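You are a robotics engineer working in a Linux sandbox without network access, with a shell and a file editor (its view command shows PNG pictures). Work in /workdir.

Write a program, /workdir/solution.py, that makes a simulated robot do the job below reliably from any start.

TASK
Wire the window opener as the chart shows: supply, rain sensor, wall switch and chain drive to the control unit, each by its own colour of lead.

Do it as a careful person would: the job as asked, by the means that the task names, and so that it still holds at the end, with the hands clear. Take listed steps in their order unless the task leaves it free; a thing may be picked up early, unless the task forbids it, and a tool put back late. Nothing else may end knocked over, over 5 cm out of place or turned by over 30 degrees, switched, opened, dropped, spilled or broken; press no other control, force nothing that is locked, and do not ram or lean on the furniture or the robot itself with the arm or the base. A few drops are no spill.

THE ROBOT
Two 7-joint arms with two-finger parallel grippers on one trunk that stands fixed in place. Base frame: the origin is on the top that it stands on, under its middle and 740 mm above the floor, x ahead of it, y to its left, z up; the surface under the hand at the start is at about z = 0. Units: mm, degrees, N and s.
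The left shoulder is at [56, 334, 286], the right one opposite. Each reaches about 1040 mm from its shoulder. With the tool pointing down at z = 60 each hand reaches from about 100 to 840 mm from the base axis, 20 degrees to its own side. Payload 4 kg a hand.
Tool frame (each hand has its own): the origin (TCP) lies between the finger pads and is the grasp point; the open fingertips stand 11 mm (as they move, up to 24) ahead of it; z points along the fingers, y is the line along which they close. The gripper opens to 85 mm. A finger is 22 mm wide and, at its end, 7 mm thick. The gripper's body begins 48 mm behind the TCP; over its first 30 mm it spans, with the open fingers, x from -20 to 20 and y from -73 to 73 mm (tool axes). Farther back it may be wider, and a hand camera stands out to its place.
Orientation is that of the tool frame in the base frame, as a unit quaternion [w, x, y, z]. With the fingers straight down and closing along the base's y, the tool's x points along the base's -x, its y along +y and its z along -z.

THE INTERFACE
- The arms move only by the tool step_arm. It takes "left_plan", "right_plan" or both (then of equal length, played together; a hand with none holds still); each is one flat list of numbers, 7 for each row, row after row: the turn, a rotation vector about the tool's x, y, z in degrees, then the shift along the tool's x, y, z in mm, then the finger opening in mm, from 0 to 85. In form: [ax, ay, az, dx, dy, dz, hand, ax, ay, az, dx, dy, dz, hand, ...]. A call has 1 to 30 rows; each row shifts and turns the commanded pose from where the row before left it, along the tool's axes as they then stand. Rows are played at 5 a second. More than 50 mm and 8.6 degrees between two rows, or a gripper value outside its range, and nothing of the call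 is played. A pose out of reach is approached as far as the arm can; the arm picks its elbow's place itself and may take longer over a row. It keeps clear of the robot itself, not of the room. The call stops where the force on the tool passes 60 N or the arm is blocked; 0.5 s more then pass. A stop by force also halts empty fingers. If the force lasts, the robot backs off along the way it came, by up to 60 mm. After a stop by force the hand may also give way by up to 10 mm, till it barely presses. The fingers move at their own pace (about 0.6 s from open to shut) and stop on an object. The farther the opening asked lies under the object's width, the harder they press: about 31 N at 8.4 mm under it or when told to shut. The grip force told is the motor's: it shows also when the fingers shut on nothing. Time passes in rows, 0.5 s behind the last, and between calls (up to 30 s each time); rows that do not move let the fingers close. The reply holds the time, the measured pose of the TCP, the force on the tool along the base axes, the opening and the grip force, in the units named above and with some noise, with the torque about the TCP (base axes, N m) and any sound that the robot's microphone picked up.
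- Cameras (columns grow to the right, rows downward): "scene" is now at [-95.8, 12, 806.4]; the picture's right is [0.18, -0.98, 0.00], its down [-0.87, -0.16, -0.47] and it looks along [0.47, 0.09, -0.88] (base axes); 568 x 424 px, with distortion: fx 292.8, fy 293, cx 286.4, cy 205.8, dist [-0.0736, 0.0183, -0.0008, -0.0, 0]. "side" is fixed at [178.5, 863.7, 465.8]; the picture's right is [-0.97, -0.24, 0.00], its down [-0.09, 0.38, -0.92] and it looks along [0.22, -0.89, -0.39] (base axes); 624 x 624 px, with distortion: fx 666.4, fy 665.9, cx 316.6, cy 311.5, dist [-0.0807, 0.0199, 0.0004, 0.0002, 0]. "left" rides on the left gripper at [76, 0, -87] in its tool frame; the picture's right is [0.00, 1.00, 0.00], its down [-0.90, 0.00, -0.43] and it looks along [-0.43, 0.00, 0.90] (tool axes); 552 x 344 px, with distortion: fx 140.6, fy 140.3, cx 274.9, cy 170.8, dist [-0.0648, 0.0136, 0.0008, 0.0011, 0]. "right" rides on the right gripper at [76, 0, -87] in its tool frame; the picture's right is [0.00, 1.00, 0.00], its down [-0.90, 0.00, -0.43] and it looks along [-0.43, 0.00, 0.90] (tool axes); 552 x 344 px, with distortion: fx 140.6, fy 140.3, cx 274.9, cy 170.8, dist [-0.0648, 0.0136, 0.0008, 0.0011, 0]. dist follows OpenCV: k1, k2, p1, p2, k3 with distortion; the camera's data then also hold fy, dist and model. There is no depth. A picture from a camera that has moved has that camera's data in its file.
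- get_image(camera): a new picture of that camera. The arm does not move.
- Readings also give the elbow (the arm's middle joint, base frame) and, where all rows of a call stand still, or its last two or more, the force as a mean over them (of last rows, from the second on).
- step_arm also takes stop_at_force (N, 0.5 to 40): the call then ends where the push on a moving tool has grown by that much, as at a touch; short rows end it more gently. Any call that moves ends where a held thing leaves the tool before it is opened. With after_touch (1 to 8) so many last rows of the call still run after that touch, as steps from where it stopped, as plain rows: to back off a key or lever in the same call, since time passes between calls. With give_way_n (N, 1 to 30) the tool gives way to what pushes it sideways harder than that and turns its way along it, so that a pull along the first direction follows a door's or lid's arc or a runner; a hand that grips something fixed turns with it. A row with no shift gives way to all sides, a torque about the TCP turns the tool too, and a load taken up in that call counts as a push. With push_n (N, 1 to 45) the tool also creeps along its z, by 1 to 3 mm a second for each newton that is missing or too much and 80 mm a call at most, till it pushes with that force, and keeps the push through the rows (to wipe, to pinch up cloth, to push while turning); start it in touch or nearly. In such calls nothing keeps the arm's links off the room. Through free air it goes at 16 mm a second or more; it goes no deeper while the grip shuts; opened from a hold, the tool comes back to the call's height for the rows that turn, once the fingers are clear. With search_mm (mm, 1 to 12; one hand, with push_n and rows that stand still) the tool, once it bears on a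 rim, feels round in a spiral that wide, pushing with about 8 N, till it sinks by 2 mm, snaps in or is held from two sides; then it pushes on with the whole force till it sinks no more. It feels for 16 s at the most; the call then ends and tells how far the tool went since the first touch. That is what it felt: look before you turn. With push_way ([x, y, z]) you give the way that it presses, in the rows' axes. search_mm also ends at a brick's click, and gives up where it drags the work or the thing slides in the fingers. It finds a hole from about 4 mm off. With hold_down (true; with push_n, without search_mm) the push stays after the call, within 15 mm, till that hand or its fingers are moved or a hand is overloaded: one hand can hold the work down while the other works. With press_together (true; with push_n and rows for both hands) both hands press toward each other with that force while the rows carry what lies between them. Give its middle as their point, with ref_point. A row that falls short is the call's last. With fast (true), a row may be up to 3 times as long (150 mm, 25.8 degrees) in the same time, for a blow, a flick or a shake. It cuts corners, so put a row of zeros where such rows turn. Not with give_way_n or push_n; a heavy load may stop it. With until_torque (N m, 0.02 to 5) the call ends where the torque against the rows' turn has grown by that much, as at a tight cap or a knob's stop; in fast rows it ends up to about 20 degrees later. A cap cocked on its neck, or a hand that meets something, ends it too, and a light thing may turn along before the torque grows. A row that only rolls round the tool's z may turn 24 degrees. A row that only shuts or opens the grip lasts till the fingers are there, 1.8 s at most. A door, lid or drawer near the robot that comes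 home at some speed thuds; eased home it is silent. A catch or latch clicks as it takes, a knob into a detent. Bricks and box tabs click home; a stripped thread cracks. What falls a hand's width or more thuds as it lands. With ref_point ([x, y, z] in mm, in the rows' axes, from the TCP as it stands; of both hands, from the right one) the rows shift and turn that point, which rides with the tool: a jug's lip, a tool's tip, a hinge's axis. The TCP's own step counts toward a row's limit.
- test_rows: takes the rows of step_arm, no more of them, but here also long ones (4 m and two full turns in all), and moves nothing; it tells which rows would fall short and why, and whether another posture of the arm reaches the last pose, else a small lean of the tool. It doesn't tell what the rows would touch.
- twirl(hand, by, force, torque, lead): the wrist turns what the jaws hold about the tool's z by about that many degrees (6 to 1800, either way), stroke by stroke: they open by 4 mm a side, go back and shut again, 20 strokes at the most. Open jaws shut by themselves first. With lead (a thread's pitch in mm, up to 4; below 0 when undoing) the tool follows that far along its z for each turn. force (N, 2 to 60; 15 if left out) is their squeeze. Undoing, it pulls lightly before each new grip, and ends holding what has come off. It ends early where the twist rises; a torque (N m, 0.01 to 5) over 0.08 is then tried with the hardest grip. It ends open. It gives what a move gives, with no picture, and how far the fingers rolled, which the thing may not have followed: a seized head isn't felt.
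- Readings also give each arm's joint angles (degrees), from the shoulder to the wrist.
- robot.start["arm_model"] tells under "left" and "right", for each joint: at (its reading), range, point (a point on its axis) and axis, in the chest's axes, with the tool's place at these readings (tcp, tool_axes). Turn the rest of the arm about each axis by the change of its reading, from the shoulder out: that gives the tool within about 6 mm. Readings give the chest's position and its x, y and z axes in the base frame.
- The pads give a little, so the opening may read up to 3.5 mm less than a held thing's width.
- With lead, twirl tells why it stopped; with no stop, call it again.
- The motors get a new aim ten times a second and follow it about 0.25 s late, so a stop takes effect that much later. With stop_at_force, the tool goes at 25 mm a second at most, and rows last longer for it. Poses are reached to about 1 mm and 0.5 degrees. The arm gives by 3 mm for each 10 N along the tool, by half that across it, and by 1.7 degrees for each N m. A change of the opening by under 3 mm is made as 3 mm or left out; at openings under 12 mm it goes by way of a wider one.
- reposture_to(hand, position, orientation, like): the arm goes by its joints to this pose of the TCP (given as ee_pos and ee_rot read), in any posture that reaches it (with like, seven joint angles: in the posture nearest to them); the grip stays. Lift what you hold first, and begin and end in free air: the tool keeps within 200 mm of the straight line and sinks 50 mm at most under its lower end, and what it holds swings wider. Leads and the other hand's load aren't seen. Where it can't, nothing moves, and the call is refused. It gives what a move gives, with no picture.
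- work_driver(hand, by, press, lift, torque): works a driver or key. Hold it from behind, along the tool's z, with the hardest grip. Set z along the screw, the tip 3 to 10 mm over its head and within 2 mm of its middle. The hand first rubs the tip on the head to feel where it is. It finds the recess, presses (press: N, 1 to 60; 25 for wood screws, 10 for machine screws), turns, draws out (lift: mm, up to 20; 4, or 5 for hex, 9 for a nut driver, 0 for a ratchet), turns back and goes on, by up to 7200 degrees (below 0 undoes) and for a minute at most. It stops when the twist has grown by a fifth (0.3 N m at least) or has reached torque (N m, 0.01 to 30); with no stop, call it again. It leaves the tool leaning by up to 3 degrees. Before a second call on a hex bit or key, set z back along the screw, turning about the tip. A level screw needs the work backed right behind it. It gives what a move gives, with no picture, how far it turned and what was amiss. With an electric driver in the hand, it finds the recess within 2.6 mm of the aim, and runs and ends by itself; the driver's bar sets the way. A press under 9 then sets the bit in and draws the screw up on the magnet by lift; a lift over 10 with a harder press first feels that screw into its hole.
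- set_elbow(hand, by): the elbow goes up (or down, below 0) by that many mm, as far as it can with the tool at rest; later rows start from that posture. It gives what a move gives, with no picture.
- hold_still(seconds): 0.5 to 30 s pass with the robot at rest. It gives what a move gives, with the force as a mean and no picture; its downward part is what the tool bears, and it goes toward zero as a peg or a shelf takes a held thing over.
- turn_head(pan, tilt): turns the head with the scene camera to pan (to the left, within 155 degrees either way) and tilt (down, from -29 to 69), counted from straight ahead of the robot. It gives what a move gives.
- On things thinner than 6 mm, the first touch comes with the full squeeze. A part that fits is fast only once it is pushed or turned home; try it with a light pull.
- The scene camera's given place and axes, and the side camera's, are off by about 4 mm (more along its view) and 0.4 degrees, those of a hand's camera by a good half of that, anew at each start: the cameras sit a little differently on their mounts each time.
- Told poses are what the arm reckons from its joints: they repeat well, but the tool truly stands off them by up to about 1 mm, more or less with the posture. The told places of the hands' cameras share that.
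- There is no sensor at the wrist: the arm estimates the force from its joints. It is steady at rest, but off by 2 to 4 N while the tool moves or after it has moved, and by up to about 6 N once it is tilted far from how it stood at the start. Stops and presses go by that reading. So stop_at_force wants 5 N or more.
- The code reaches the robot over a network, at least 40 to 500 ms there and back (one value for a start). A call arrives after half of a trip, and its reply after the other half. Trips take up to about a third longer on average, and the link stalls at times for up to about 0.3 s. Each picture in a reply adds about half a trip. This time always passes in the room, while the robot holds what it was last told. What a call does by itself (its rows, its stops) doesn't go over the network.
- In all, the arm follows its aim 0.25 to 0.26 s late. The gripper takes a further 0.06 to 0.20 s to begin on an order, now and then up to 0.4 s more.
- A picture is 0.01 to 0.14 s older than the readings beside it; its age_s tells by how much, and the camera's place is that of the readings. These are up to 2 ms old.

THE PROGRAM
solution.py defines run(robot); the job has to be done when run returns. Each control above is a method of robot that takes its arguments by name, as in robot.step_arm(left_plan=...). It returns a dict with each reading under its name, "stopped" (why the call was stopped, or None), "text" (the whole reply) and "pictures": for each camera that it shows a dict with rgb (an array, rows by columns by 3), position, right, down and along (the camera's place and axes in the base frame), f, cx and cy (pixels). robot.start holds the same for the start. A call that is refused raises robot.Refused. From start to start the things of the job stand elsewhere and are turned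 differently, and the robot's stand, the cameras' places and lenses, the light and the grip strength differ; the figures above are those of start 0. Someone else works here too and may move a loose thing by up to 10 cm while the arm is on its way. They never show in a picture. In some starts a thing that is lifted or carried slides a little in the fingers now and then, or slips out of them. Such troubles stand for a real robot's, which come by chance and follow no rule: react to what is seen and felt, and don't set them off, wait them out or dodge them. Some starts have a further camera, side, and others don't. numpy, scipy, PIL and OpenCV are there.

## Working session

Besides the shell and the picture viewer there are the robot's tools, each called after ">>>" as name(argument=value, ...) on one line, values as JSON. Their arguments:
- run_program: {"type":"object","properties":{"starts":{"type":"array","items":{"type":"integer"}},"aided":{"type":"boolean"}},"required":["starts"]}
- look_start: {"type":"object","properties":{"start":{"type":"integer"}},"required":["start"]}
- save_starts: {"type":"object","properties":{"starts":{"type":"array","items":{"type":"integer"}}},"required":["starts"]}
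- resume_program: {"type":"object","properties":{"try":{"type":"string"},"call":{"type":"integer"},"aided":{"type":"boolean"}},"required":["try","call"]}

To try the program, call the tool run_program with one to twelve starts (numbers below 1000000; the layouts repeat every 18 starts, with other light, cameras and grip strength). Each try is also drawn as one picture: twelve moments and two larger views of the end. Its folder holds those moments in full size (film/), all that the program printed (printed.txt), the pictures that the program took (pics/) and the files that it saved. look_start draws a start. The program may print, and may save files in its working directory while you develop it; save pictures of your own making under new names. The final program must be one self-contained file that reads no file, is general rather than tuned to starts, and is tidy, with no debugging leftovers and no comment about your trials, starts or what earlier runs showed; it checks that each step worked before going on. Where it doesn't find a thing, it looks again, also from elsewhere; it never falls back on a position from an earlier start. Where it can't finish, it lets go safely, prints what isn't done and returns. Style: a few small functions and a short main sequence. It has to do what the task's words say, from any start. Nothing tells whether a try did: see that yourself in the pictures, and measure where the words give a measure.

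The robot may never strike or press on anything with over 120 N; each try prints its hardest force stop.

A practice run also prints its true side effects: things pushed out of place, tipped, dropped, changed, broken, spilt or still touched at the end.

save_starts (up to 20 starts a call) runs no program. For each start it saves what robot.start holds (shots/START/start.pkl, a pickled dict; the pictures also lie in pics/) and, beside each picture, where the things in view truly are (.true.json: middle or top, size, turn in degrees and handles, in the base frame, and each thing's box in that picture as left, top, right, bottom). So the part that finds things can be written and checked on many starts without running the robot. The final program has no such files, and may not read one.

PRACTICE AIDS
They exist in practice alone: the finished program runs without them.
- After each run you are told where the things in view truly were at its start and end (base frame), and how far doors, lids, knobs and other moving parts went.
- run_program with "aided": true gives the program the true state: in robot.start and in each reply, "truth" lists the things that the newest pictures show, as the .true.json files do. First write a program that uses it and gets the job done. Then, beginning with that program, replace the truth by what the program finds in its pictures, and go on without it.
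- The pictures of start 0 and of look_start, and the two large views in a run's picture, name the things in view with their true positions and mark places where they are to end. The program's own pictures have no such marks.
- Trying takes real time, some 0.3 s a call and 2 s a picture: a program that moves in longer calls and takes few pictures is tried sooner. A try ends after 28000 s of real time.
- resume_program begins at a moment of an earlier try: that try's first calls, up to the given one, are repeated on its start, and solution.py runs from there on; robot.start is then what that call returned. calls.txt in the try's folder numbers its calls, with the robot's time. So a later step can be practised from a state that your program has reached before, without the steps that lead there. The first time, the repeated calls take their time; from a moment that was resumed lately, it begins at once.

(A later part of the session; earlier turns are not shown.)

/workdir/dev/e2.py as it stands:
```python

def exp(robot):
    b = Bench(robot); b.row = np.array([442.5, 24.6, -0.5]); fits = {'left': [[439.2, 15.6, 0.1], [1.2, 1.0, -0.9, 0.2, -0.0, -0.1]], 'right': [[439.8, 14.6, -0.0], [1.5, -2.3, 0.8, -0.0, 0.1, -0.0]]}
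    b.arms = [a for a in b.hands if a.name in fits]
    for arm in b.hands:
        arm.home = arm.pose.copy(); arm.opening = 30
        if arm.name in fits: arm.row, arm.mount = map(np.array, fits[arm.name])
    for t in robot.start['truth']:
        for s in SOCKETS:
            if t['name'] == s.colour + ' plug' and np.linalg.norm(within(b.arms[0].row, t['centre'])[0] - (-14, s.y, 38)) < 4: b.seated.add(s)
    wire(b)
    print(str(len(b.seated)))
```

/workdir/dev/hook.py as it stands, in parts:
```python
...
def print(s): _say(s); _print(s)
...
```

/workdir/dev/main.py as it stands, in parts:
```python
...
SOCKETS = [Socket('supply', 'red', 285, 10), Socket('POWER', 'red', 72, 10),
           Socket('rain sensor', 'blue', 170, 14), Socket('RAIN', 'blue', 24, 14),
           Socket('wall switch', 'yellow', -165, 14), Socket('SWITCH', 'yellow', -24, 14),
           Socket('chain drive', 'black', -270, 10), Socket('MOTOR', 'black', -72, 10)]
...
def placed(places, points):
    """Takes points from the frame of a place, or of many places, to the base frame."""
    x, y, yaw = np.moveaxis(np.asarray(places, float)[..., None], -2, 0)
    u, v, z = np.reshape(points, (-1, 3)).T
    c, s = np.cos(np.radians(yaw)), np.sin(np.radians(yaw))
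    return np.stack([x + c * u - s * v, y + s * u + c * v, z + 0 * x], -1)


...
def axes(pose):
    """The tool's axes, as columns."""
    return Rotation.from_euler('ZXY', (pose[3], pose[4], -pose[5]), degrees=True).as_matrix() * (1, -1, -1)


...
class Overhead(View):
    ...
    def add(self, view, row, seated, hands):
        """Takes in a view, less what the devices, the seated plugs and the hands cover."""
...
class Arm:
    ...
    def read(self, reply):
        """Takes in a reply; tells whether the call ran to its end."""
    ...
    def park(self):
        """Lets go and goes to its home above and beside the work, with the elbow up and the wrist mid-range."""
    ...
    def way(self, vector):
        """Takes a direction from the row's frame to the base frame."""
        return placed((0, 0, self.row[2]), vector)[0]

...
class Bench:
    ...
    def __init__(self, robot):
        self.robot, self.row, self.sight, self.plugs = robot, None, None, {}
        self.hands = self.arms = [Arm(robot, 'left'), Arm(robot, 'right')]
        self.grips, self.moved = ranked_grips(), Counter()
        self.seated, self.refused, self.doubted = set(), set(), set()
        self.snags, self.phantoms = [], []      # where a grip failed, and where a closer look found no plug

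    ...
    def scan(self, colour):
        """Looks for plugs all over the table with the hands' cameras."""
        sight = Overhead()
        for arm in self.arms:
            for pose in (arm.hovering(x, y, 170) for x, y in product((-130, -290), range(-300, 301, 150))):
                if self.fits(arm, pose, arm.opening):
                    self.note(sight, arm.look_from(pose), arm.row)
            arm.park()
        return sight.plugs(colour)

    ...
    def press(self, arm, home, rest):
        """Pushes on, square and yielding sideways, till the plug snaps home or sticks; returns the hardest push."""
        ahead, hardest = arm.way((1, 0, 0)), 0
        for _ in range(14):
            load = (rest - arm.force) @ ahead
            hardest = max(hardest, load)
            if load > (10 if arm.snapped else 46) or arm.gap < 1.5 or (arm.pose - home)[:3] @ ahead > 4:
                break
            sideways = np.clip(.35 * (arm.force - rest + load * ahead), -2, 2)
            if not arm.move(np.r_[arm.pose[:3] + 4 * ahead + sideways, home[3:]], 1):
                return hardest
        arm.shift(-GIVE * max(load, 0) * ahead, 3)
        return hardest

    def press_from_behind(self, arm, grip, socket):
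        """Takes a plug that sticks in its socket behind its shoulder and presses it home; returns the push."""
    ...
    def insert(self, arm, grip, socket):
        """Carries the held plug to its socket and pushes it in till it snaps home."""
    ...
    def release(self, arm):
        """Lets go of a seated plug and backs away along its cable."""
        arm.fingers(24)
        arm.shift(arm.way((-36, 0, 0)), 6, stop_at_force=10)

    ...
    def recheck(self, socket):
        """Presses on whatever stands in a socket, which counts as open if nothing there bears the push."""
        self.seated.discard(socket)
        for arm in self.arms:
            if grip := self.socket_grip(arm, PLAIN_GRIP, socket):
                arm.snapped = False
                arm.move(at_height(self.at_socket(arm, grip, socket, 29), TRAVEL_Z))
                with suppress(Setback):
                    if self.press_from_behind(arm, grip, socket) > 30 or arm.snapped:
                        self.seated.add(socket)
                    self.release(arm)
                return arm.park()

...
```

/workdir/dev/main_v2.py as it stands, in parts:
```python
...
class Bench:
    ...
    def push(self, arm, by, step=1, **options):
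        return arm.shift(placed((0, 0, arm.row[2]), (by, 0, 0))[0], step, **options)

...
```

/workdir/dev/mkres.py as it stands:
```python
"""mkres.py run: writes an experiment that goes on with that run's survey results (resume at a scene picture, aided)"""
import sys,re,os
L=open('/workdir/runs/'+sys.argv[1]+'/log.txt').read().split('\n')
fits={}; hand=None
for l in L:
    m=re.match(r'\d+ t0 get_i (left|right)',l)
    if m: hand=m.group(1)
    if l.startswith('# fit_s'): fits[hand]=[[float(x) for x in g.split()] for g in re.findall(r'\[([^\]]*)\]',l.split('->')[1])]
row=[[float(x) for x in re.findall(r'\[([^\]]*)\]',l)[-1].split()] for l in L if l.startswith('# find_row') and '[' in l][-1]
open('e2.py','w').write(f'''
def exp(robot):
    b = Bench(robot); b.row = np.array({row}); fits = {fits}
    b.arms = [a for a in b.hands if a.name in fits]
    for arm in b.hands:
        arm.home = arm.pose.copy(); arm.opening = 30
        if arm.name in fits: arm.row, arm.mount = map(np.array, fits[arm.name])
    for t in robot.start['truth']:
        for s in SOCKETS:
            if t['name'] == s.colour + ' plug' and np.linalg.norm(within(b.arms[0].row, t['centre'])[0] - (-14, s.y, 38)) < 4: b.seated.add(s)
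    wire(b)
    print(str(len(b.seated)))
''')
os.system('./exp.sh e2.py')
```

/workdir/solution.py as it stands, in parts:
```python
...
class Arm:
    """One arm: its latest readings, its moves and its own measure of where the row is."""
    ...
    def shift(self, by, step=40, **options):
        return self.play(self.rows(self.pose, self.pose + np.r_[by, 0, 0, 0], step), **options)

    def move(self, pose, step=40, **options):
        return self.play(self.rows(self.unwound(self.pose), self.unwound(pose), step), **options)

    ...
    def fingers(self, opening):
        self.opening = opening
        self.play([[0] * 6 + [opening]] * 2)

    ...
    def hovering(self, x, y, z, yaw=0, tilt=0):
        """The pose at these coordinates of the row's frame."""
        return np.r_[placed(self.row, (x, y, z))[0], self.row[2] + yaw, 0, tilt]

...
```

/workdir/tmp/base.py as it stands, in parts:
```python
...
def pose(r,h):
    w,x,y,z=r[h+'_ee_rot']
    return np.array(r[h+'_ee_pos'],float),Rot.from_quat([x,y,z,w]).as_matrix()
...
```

```bash
cd /workdir; cat > dev/t21.py <<'E'
"""plug depth round each snap: before, at, after, and in the following scene pictures"""
import glob,re,sys,numpy as np
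sys.path.insert(0,'/workdir/dev')
from main import axes
num=lambda s:[float(x) for x in s.split()]
for d in sorted(sum((glob.glob('runs/'+p) for p in sys.argv[1:]),[])):
    if int(d.split('start')[1])%18==5: continue
    L=[l for l in open(d+'/log.txt').read().split('\n') if l and l[0].isdigit()]
    for i,l in enumerate(L):
        if 'heard: snap' not in l: continue
        out=[];y=None
        for m in L[i-1:i+5]:
            g=re.search(r'n\d+ \[([^\]]*)\] F\[([^\]]*)\] g([\d.]+) in\[([^\]]*)\]',m)
            if g:
                p=np.array(num(g[1])); q=p[:3]+axes(p)@np.array(num(g[4])); y=q[1]
                out.append(f"{'*' if m is l else ''}{q[0]:.0f}/{num(g[2])[0]:.0f}N")
        later=[]
        for m in L[i:]:
            if 'scene' in m:
                for c,x,yy,z in re.findall(r'(\w{3})\[(-?\d+), (-?\d+), (-?\d+)\]',m):
                    if y is not None and abs(int(yy)-y)<6 and int(z)>30: later.append(int(x)); col=c
        if later:
            home=425 if col in('red','bla') else 427
            if later[-1]<=home-2 or min(later)<=home-2: print(d[5:],col,l.split()[0],' '.join(out),later)
E
python3 dev/t21.py '024_*' '026_*' '029_*'; grep -h "heard" runs/02[0-9]_*/log.txt | sed 's/.*heard: //; s/ \/.*//' | sort | uniq -c
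```

```text
024_start104 blu 122 413/-1N *426/0N 426/0N [426, 426, 425, 425, 425, 426, 425, 425, 425]
026_start118 red 70 421/-8N *423/-12N 423/-2N [423, 423, 423, 423, 423, 423, 423, 423]
026_start118 red 94 420/-15N *423/-15N 424/-4N [424, 424, 423, 423, 423, 423, 423]
026_start119 bla 257 421/-8N *423/-12N 423/-2N [423]
026_start121 red 71 421/-11N *423/-11N 423/-3N [423, 423, 423, 423, 423, 423, 423, 423, 423, 423, 423, 423, 423, 423]
    332 snap
```

```bash
cd /workdir; awk '/^53 /,/^79 /' runs/026_start121/log.txt | cut -c1-200 | grep -v "^# plugs" | tail -20; python3 - <<'E'
import json,glob
f=sorted(glob.glob('shots/0/pics/*scene.true.json'))[0]
print(open(f).read()[:1500])
E
```

```text
64 t139 step_ l n25 [383.5 295.8 82.3 0.1 12. 11.9] F[1 0 1] g15.2 in[3.3 -0.1 20.9] stop_at_force
65 t140 step_ l n3 [382.9 295.9 57. -0. 12. 11.9] F[-1 2 1] g15.2 in[3.9 -0.1 20.7]
66 t142 step_ l n3 [403.9 295.2 56.8 0.1 11.9 12.4] F[1 1 0] g15.2 in[3.8 0.2 20.5] stop_at_force
67 t142 step_ l n1 [403.6 295.2 56.8 0.2 11.9 12.4] F[0 0 0] g15.2 in[3.1 0.2 20.3]
68 t146 step_ l n18 [412.1 296. 57.1 -0.2 12.1 12. ] F[-2 1 3] g14.7 in[3.7 0.1 20.7] stop_at_force stopped in row 15 (left): force
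69 t148 step_ l n5 [412.2 295.9 57.1 0.1 12. 11.9] F[-7 2 2] g14.7 in[3.6 -0. 20.7]
70 t149 step_ l n5 [413. 296.2 57.3 0.1 12. 11.5] F[-11 1 4] g14.7 in[3.9 0.3 20.9]
71 t151 step_ l n5 [415.8 296.1 57.6 -0.2 12.3 11.4] F[-11 3 1] g14.7 in[3.1 0.3 21. ] heard: snap
72 t152 step_ l n2 [415.7 296.1 57.3 0. 12.2 12.1] F[-3 5 -3] g14.7 in[3. 0.3 20.8]
# press (left,[418.1 295.6 57.2 -0. 12. 12. ],[-0.6 2.3 0.8]) -> 10.799663038156144
# insert (left,G(-4,0,r12,t12,o24,d20.0),supply) -> None
73 t154 step_ l n2 [415.7 296.1 57.3 0. 12.3 12.1] F[0 2 3] g23.7
74 t156 step_ l n7 [383.1 294.3 59.2 0.2 11.8 12.8] F[0 1 1] g23.7 stop_at_force
75 t164 step_ l n24 [382. 293.3 250.5 0. 11.7 12.8] F[0 1 2] g23.7 stop_at_force
76 t166 step_ l n7 [411.3 477.4 430.1 21.7 0.4 -0. ] F[-1 0 2] g29.6 j[102 -22 98 75 23 101 -21]
77 t172 repos l n0 [411. 477.8 429.7 22.1 0.2 -0.1] F[-2 2 2] g29.6 j[-19 9 4 74 0 97 1]
78 t0 get_i scene red[204, 87, 8] red[423, 300, 38] blu[302, 133, 8] blu[337, 138, 8] yel[337, -157, 8] yel[378, -132, 8] bla[231, -147, 8] bla[279, -146, 8]
# open_sockets () -> (POWER,rain sensor,RAIN,wall switch,SWITCH,chain drive,MOTOR)
# plan ((left,right),[-238.1 68.9 -85. ],POWER) -> (right,G(-4,180,r0,t-12,o24,d19.7),G(-4,180,r0,t-12,o24,d19.7))
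79 t178 step_ r n17 [205.3 48.3 136. 94.8 0.3 -12. ] F[0 1 0] g30.7
{"time_s": 0.0, "things": [{"name": "red lead", "centre": [286.0, 201.0, 3.0], "corners": [[309.0, 291.0, 2.0], [221.0, 115.0, 8.0], [263.0, 91.0, 8.0], [339.0, 275.0, 2.0]], "top_z": 8.0, "box": [221, 192, 281, 236]}, {"name": "red plug", "centre": [210.0, 95.0, 8.0], "size": [15.0, 15.0, 50.0], "yaw": 67.0, "tilt": 90, "foot_top_z": [0.0, 15.0], "box": [269, 235, 283, 246]}, {"name": "red plug", "centre": [251.0, 71.0, 8.0], "size": [15.0, 15.0, 50.0], "yaw": 65.0, "tilt": 90, "foot_top_z": [0.0, 15.0], "box": [280, 223, 294, 235]}, {"name": "blue lead", "centre": [382.0, 362.0, 3.0], "corners": [[401.0, 454.0, 2.0], [363.0, 454.0, 2.0], [359.0, 253.0, 8.0], [407.0, 254.0, 8.0]], "top_z": 8.0, "box": [178, 167, 240, 189]}, {"name": "blue plug", "centre": [359.0, 228.0, 8.0], "size": [15.0, 15.0, 54.0], "yaw": -72.0, "tilt": 90, "foot_top_z": [0.0, 15.0], "box": [236, 186, 253, 193]}, {"name": "blue plug", "centre": [407.0, 229.0, 8.0], "size": [15.0, 15.0, 54.0], "yaw": -99.0, "tilt": 90, "foot_top_z": [0.0, 15.0], "box": [240, 173, 256, 181]}, {"name": "yellow lead", "centre": [399.0, -51.0, 3.0], "corners": [[388.0, 64.0, 8.0], [347.0, 39.0, 8.0], [399.0, -144.0, 2.0], [433.0, -137.0, 2.0]], "top_z": 8.0, "box": [298, 186, 365, 203]}, {"name": "yellow plug", "centre": [334.0, 60.0, 8.0], "size": [15.0, 15.0, 54.0], "yaw": -76.0, "tilt": 90, "foot_top_z": [0.0, 15.0], "box": [287, 201, 304, 209]}, {"name": "yellow plug", "centre": [375.0, 85.0, 8.0], "size": [15.0, 15.0, 5
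```

```bash
cd /workdir; ls runs/034_start90014 runs/034_start90014/pics runs/034_start90014/film | head -40; grep -c "heard: snap" runs/02[469]_*/log.txt | awk -F: '{split($1,a,"start"); split(a[2],b,"/"); if (b[1]%18!=5) s+=$2} END{print s}'
```

```text
runs/034_start90014:
calls.txt
film
film.png
printed.txt
solution.py

runs/034_start90014/film:
00_0s.png
01_34s.png
02_52s.png
03_74s.png
04_92s.png
05_115s.png
06_151s.png
07_181s.png
08_219s.png
09_260s.png
10_310s.png
11_356s.png
224ls: cannot access 'runs/034_start90014/pics': No such file or directory
```

View /workdir/runs/034_start90014/film.png

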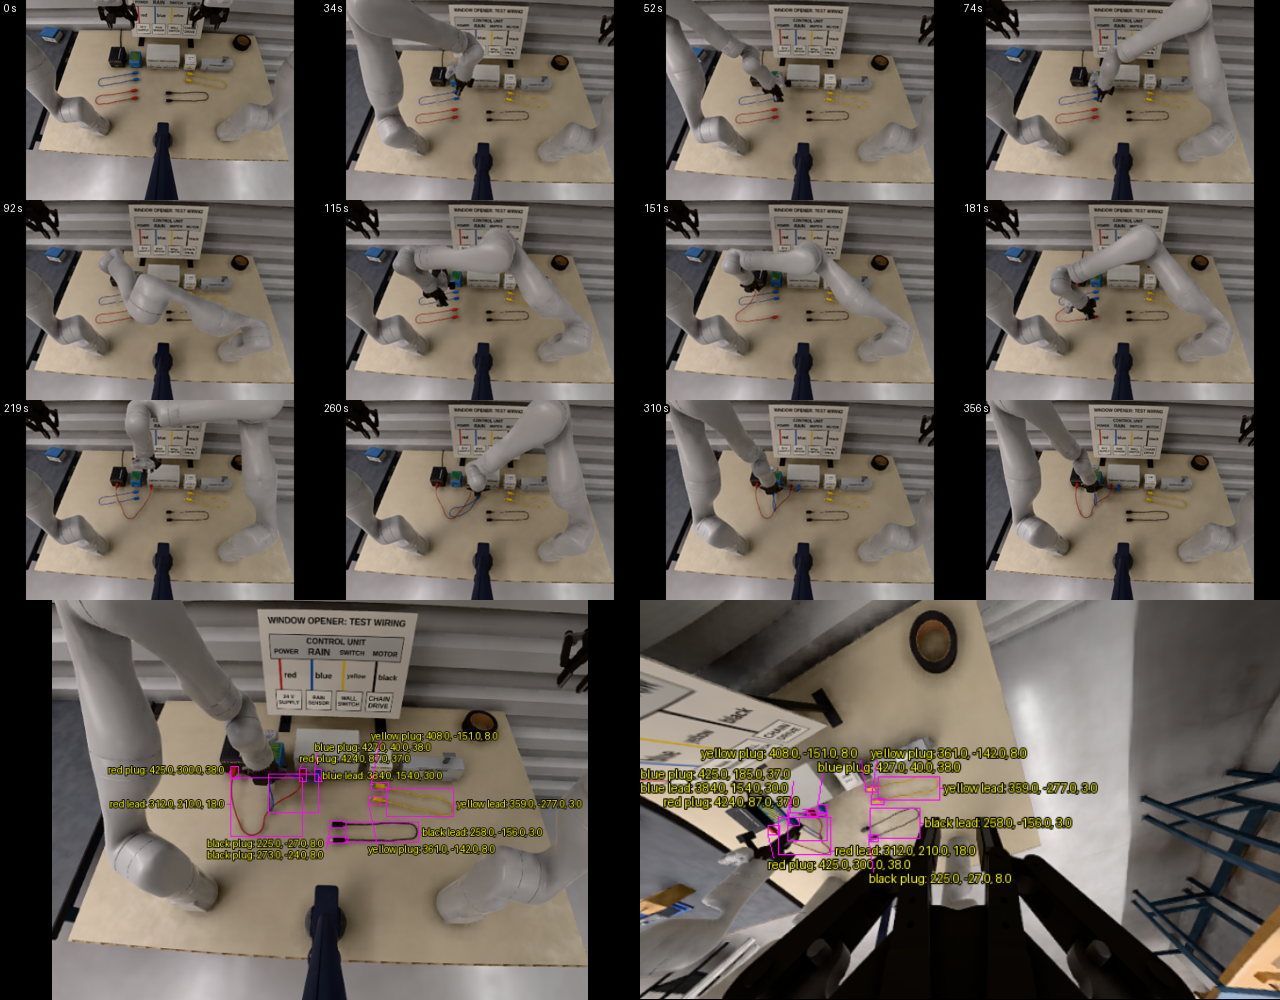

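```bash
cd /workdir/dev; cat exp.sh; cat > e3.py <<'E'
def exp(robot):
    a = Arm(robot, 'left'); a.opening = 0; a.row = np.array([440, 15, 0.])
    def shot(n):
        r = robot.get_image(camera='left'); im = np.asarray(r['pictures']['left']['rgb'])
        cv2.imwrite(f'jam{n}.png', cv2.resize(im[110:290, 176:376, ::-1], None, fx=4, fy=4, interpolation=cv2.INTER_CUBIC))
        print(str([t for t in r['truth'] if t['name'].startswith('blue')]))
    shot(0)
    a.shift((-20, 0, 0), 3); shot(1)
    a.fingers(24); a.shift((-36, 0, 0), 6, stop_at_force=10); a.shift((0, 0, 45), 8, stop_at_force=10); shot(2)
    a.move(a.hovering(-50, 110, 110, 60, 10)); shot(3)
E
./exp.sh e3.py; tail -5 ../solution.py
```

```text
#!/bin/bash
cd /workdir/dev; (cat main.py; sed '/^_wire = wire/,$d' hook.py; cat $1; printf '\ndef run(robot):\n    try: exp(_Proxy(robot))\n    except Exception: print(_tb.format_exc()[-600:])\n') > ../solution.py
    a.move(a.hovering(-50, 110, 110, 60, 10)); shot(3)

def run(robot):
    try: exp(_Proxy(robot))
    except Exception: print(_tb.format_exc()[-600:])
```

>>> resume_program(try="028_start90014", call=167, aided=true)

```text
start 90014: the program ran to its end; ended at 368 s after 9 calls; force stops 0; side effects: none; picture: runs/035_start90014/film.png
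truly, at the start (base frame, mm): red lead middle [229.0, 299.0, 3.0]; red plug middle [233.0, 166.0, 8.0], turned -81.0 degrees; red plug middle [280.0, 177.0, 8.0], turned -76.0 degrees; blue lead middle [349.0, 306.0, 3.0]; blue plug middle [356.0, 171.0, 8.0], turned -59.0 degrees; blue plug middle [402.0, 182.0, 8.0], turned -86.0 degrees; yellow lead middle [359.0, -277.0, 3.0]; yellow plug middle [361.0, -142.0, 8.0], turned -101.0 degrees; yellow plug middle [408.0, -151.0, 8.0], turned -96.0 degrees; black lead middle [258.0, -156.0, 3.0]; black plug middle [225.0, -27.0, 8.0], turned -107.0 degrees; black plug middle [273.0, -24.0, 8.0], turned -83.0 degrees
truly, at the end (base frame, mm): red lead middle [311.0, 210.0, 18.0]; red plug middle [424.0, 87.0, 37.0], turned -167.0 degrees; red plug middle [425.0, 300.0, 38.0], turned -137.0 degrees; blue lead middle [383.0, 154.0, 31.0]; blue plug middle [424.0, 185.0, 38.0], turned 89.0 degrees; blue plug middle [427.0, 40.0, 38.0], turned 87.0 degrees; yellow lead middle [359.0, -277.0, 3.0]; yellow plug middle [361.0, -142.0, 8.0], turned -101.0 degrees; yellow plug middle [408.0, -151.0, 8.0], turned -96.0 degrees; black lead middle [258.0, -156.0, 3.0]; black plug middle [225.0, -27.0, 8.0], turned -107.0 degrees; black plug middle [273.0, -24.0, 8.0], turned -83.0 degrees
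[{'name': 'blue lead', 'centre': [384.0, 154.0, 30.0], 'corners': [[438.0, 190.0, 45.0], [306.0, 175.0, 11.0], [393.0, 43.0, 39.0], [402.0, 40.0, 38.0]], 'top_z': 50.0}, {'name': 'blue plug', 'centre': [425.0, 185.0, 37.0], 'size': [15.0, 15.0, 54.0], 'yaw': 117.0, 'tilt': 92, 'foot_top_z': [28.0, 46.0]}, {'name': 'blue plug', 'centre': [427.0, 40.0, 38.0], 'size': [15.0, 15.0, 54.0], 'yaw': 86.0, 'tilt': 90, 'foot_top_z': [29.0, 47.0]}]
[{'name': 'blue lead', 'centre': [384.0, 154.0, 30.0], 'corners': [[438.0, 190.0, 45.0], [306.0, 176.0, 11.0], [393.0, 43.0, 39.0], [402.0, 40.0, 38.0]], 'top_z': 50.0}, {'name': 'blue plug', 'centre': [425.0, 185.0, 38.0], 'size': [15.0, 15.0, 54.0], 'yaw': 104.0, 'tilt': 91, 'foot_top_z': [29.0, 46.0]}, {'name': 'blue plug', 'centre': [427.0, 40.0, 38.0], 'size': [15.0, 15.0, 54.0], 'yaw': 86.0, 'tilt': 90, 'foot_top_z': [29.0, 47.0]}]
[{'name': 'blue lead', 'centre': [383.0, 154.0, 31.0], 'corners': [[310.0, 179.0, 4.0], [304.0, 172.0, 15.0], [402.0, 40.0, 38.0], [438.0, 190.0, 45.0]], 'top_z': 51.0}, {'name': 'blue plug', 'centre': [424.0, 185.0, 38.0], 'size': [15.0, 15.0, 54.0], 'yaw': 89.0, 'tilt': 90, 'foot_top_z': [30.0, 46.0]}, {'name': 'blue plug', 'centre': [427.0, 40.0, 38.0], 'size': [15.0, 15.0, 54.0], 'yaw': 87.0, 'tilt': 90, 'foot_top_z': [29.0, 47.0]}]
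[{'name': 'blue lead', 'centre': [383.0, 154.0, 31.0], 'corners': [[310.0, 179.0, 4.0], [304.0, 172.0, 15.0], [402.0, 40.0, 38.0], [438.0, 190.0, 45.0]], 'top_z': 51.0}, {'name': 'blue plug', 'centre': [424.0, 185.0, 38.0], 'size': [15.0, 15.0, 54.0], 'yaw': 89.0, 'tilt': 90, 'foot_top_z': [30.0, 46.0]}, {'name': 'blue plug', 'centre': [427.0, 40.0, 38.0], 'size': [15.0, 15.0, 54.0], 'yaw': 87.0, 'tilt': 90, 'foot_top_z': [29.0, 47.0]}]
```

```bash
cd /workdir; cp dev/main_v11.py solution.py; d=$(ls -d runs/035_*); cut -c1-260 $d/log.txt; python3 -c "
import cv2,numpy as np
I=[cv2.imread('$d/jam%d.png'%i) for i in range(4)]
cv2.imwrite('tmp/c.png',np.vstack([np.hstack(I[:2]),np.hstack(I[2:])]))"
```

```text
1 t0 get_i left
[{'name': 'blue lead', 'centre': [384.0, 154.0, 30.0], 'corners': [[438.0, 190.0, 45.0], [306.0, 175.0, 11.0], [393.0, 43.0, 39.0], [402.0, 40.0, 38.0]], 'top_z': 50.0}, {'name': 'blue plug', 'centre': [425.0, 185.0, 37.0], 'size': [15.0, 15.0, 54.0], 'yaw': 1
2 t358 step_ l n7 [391.3 185.1 52.4 0.7 -0.3 13.8] F[-20 1 -3] g9.0 in[29.3 0.4 22. ]
3 t0 get_i left
[{'name': 'blue lead', 'centre': [384.0, 154.0, 30.0], 'corners': [[438.0, 190.0, 45.0], [306.0, 176.0, 11.0], [393.0, 43.0, 39.0], [402.0, 40.0, 38.0]], 'top_z': 50.0}, {'name': 'blue plug', 'centre': [425.0, 185.0, 38.0], 'size': [15.0, 15.0, 54.0], 'yaw': 1
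4 t360 step_ l n2 [390.3 184.7 52.3 0.7 -0.3 13.7] F[0 0 1] g24.2
5 t362 step_ l n7 [368.2 182.1 57. 1.1 -0.7 15.5] F[-1 2 1] g24.2 stop_at_force
6 t365 step_ l n6 [367.8 182.1 102.1 1.1 -0.7 15.5] F[0 -1 1] g24.2 stop_at_force
7 t0 get_i left
[{'name': 'blue lead', 'centre': [383.0, 154.0, 31.0], 'corners': [[310.0, 179.0, 4.0], [304.0, 172.0, 15.0], [402.0, 40.0, 38.0], [438.0, 190.0, 45.0]], 'top_z': 51.0}, {'name': 'blue plug', 'centre': [424.0, 185.0, 38.0], 'size': [15.0, 15.0, 54.0], 'yaw': 8
8 t367 step_ l n9 [390.3 124.4 109.9 59.8 -0.3 9.7] F[-1 1 0] g24.2
9 t0 get_i left
[{'name': 'blue lead', 'centre': [383.0, 154.0, 31.0], 'corners': [[310.0, 179.0, 4.0], [304.0, 172.0, 15.0], [402.0, 40.0, 38.0], [438.0, 190.0, 45.0]], 'top_z': 51.0}, {'name': 'blue plug', 'centre': [424.0, 185.0, 38.0], 'size': [15.0, 15.0, 54.0], 'yaw': 8
```

View /workdir/tmp/c.png

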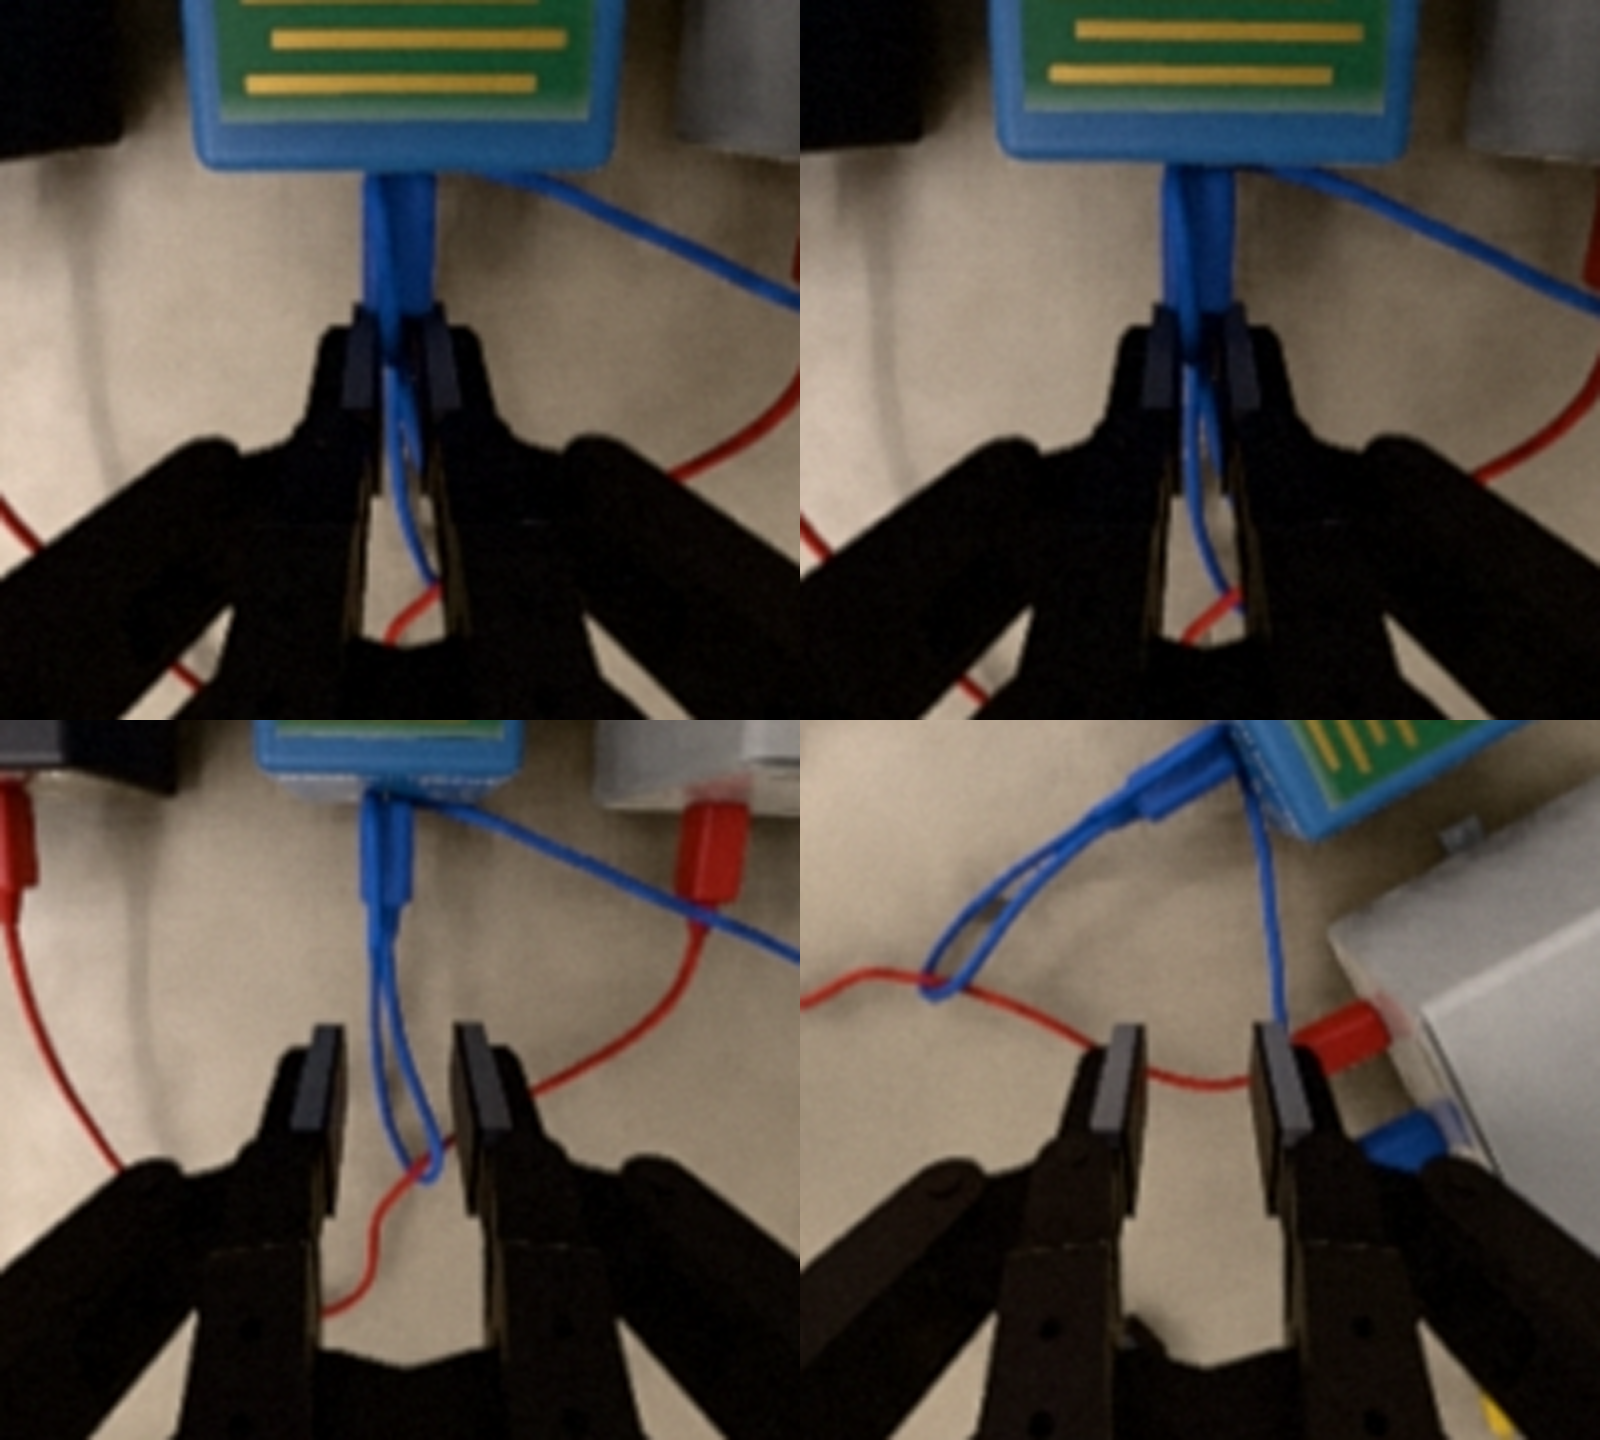

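```bash
cd /workdir/dev; python3 - <<'E'
s=open('main.py').read()
def R(a,b):
    global s
    assert s.count(a)==1,(s.count(a),a)
    s=s.replace(a,b)
R('''        """Pushes on, square and yielding sideways, till the plug snaps home or sticks; returns the hardest push."""
        ahead, hardest = arm.way((1, 0, 0)), 0
        for _ in range(14):
            load = (rest - arm.force) @ ahead
            hardest = max(hardest, load)
            if load > (10 if arm.snapped else 46) or arm.gap < 1.5 or (arm.pose - home)[:3] @ ahead > 4:
                break
''','''        """Pushes on, square and yielding sideways, till the plug sticks or has snapped and bottomed out.

        Returns the hardest push.
        """
        ahead, hardest, limit = arm.way((1, 0, 0)), 0, 42
        for _ in range(16):
            load = (rest - arm.force) @ ahead
            hardest = max(hardest, load)
            if load > limit or arm.gap < 1.5 or (arm.pose - home)[:3] @ ahead > (8 if arm.snapped else 4):
                break
            limit = 18 if arm.snapped else limit
''')
R('''        self.seated, self.refused, self.doubted = set(), set(), set()
''','''        self.seated, self.ever_seated, self.refused, self.doubted = set(), set(), set(), set()
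''')
R('''        """Presses on whatever stands in a socket, which counts as open if nothing there bears the push."""
''','''        """Presses on whatever stands in a socket. A plug that bears the push but has never snapped is drawn out."""
''')
R('''                    if self.press_from_behind(arm, grip, socket) > 30 or arm.snapped:
                        self.seated.add(socket)
''','''                    borne = self.press_from_behind(arm, grip, socket) > 20
                    if arm.snapped or borne and socket in self.ever_seated:
                        self.seated.add(socket)
                    elif borne:
                        arm.shift(arm.way((-70, 0, 0)), 3)
                        arm.shift((0, 0, -25), 3, stop_at_force=8)
''')
R('''        for arm in self.arms:
            if arm.popped:
''','''        self.ever_seated |= self.seated
        for arm in self.arms:
            if arm.popped:
''')
open('main.py','w').write(s)
E
python3 mkres.py 029_start90014; python3 - <<'E'
s=open('e2.py').read()
s=s.replace("arm.home = arm.pose.copy(); arm.opening = 30","o = np.sign(arm.shoulder[1]); arm.home = np.r_[placed((*arm.shoulder[:2], 22 * o), (380, 0, 430))[0], 22 * o, 0, 0]; arm.opening = 30")
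s=s.replace("    for t in robot.start['truth']:","""    a = b.arms[0]; a.opening = 0; a.shift((-20, 0, 0), 3); b.release(a); a.park()
    b.seated = {s for s in SOCKETS if s.name in ('supply', 'POWER', 'RAIN')}; b.doubted = {SOCKETS[2], SOCKETS[3]}
    for t in []:""")
open('e2.py','w').write(s)
E
cat e2.py; ./exp.sh e2.py
```

```text
def exp(robot):
    b = Bench(robot); b.row = np.array([436.6, 17.4, -0.2]); fits = {'left': [[439.3, 15.9, 0.1], [-1.2, -0.6, 0.6, -0.3, 0.3, 0.1]], 'right': [[439.7, 15.6, 0.1], [0.7, -1.8, -4.3, 0.1, -0.1, -0.2]]}
    b.arms = [a for a in b.hands if a.name in fits]
    for arm in b.hands:
        o = np.sign(arm.shoulder[1]); arm.home = np.r_[placed((*arm.shoulder[:2], 22 * o), (380, 0, 430))[0], 22 * o, 0, 0]; arm.opening = 30
        if arm.name in fits: arm.row, arm.mount = map(np.array, fits[arm.name])
    a = b.arms[0]; a.opening = 0; a.shift((-20, 0, 0), 3); b.release(a); a.park()
    b.seated = {s for s in SOCKETS if s.name in ('supply', 'POWER', 'RAIN')}; b.doubted = {SOCKETS[2], SOCKETS[3]}
    for t in []:
        for s in SOCKETS:
            if t['name'] == s.colour + ' plug' and np.linalg.norm(within(b.arms[0].row, t['centre'])[0] - (-14, s.y, 38)) < 4: b.seated.add(s)
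    wire(b)
    print(str(len(b.seated)))
```

>>> resume_program(try="028_start90014", call=167, aided=true)

```text
start 90014: the program ran to its end; ended at 971 s after 261 calls; force stops 0; side effects: none; picture: runs/036_start90014/film.png
truly, at the start (base frame, mm): red lead middle [229.0, 299.0, 3.0]; red plug middle [233.0, 166.0, 8.0], turned -81.0 degrees; red plug middle [280.0, 177.0, 8.0], turned -76.0 degrees; blue lead middle [349.0, 306.0, 3.0]; blue plug middle [356.0, 171.0, 8.0], turned -59.0 degrees; blue plug middle [402.0, 182.0, 8.0], turned -86.0 degrees; yellow lead middle [359.0, -277.0, 3.0]; yellow plug middle [361.0, -142.0, 8.0], turned -101.0 degrees; yellow plug middle [408.0, -151.0, 8.0], turned -96.0 degrees; black lead middle [258.0, -156.0, 3.0]; black plug middle [225.0, -27.0, 8.0], turned -107.0 degrees; black plug middle [273.0, -24.0, 8.0], turned -83.0 degrees
truly, at the end (base frame, mm): red lead middle [308.0, 205.0, 21.0]; red plug middle [424.0, 88.0, 38.0], turned -114.0 degrees; red plug middle [425.0, 300.0, 38.0], turned -154.0 degrees; blue lead middle [360.0, 148.0, 33.0]; blue plug middle [427.0, 185.0, 38.0], turned 124.0 degrees; blue plug middle [427.0, 39.0, 38.0], turned 90.0 degrees; yellow lead middle [321.0, -103.0, 20.0]; yellow plug middle [427.0, -150.0, 38.0], turned 56.0 degrees; yellow plug middle [427.0, -9.0, 38.0], turned 85.0 degrees; black lead middle [304.0, -157.0, 17.0]; black plug middle [425.0, -57.0, 38.0], turned -19.0 degrees; black plug middle [425.0, -255.0, 38.0], turned -5.0 degrees
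blue lead: the plug did not come up with the hand
8
```

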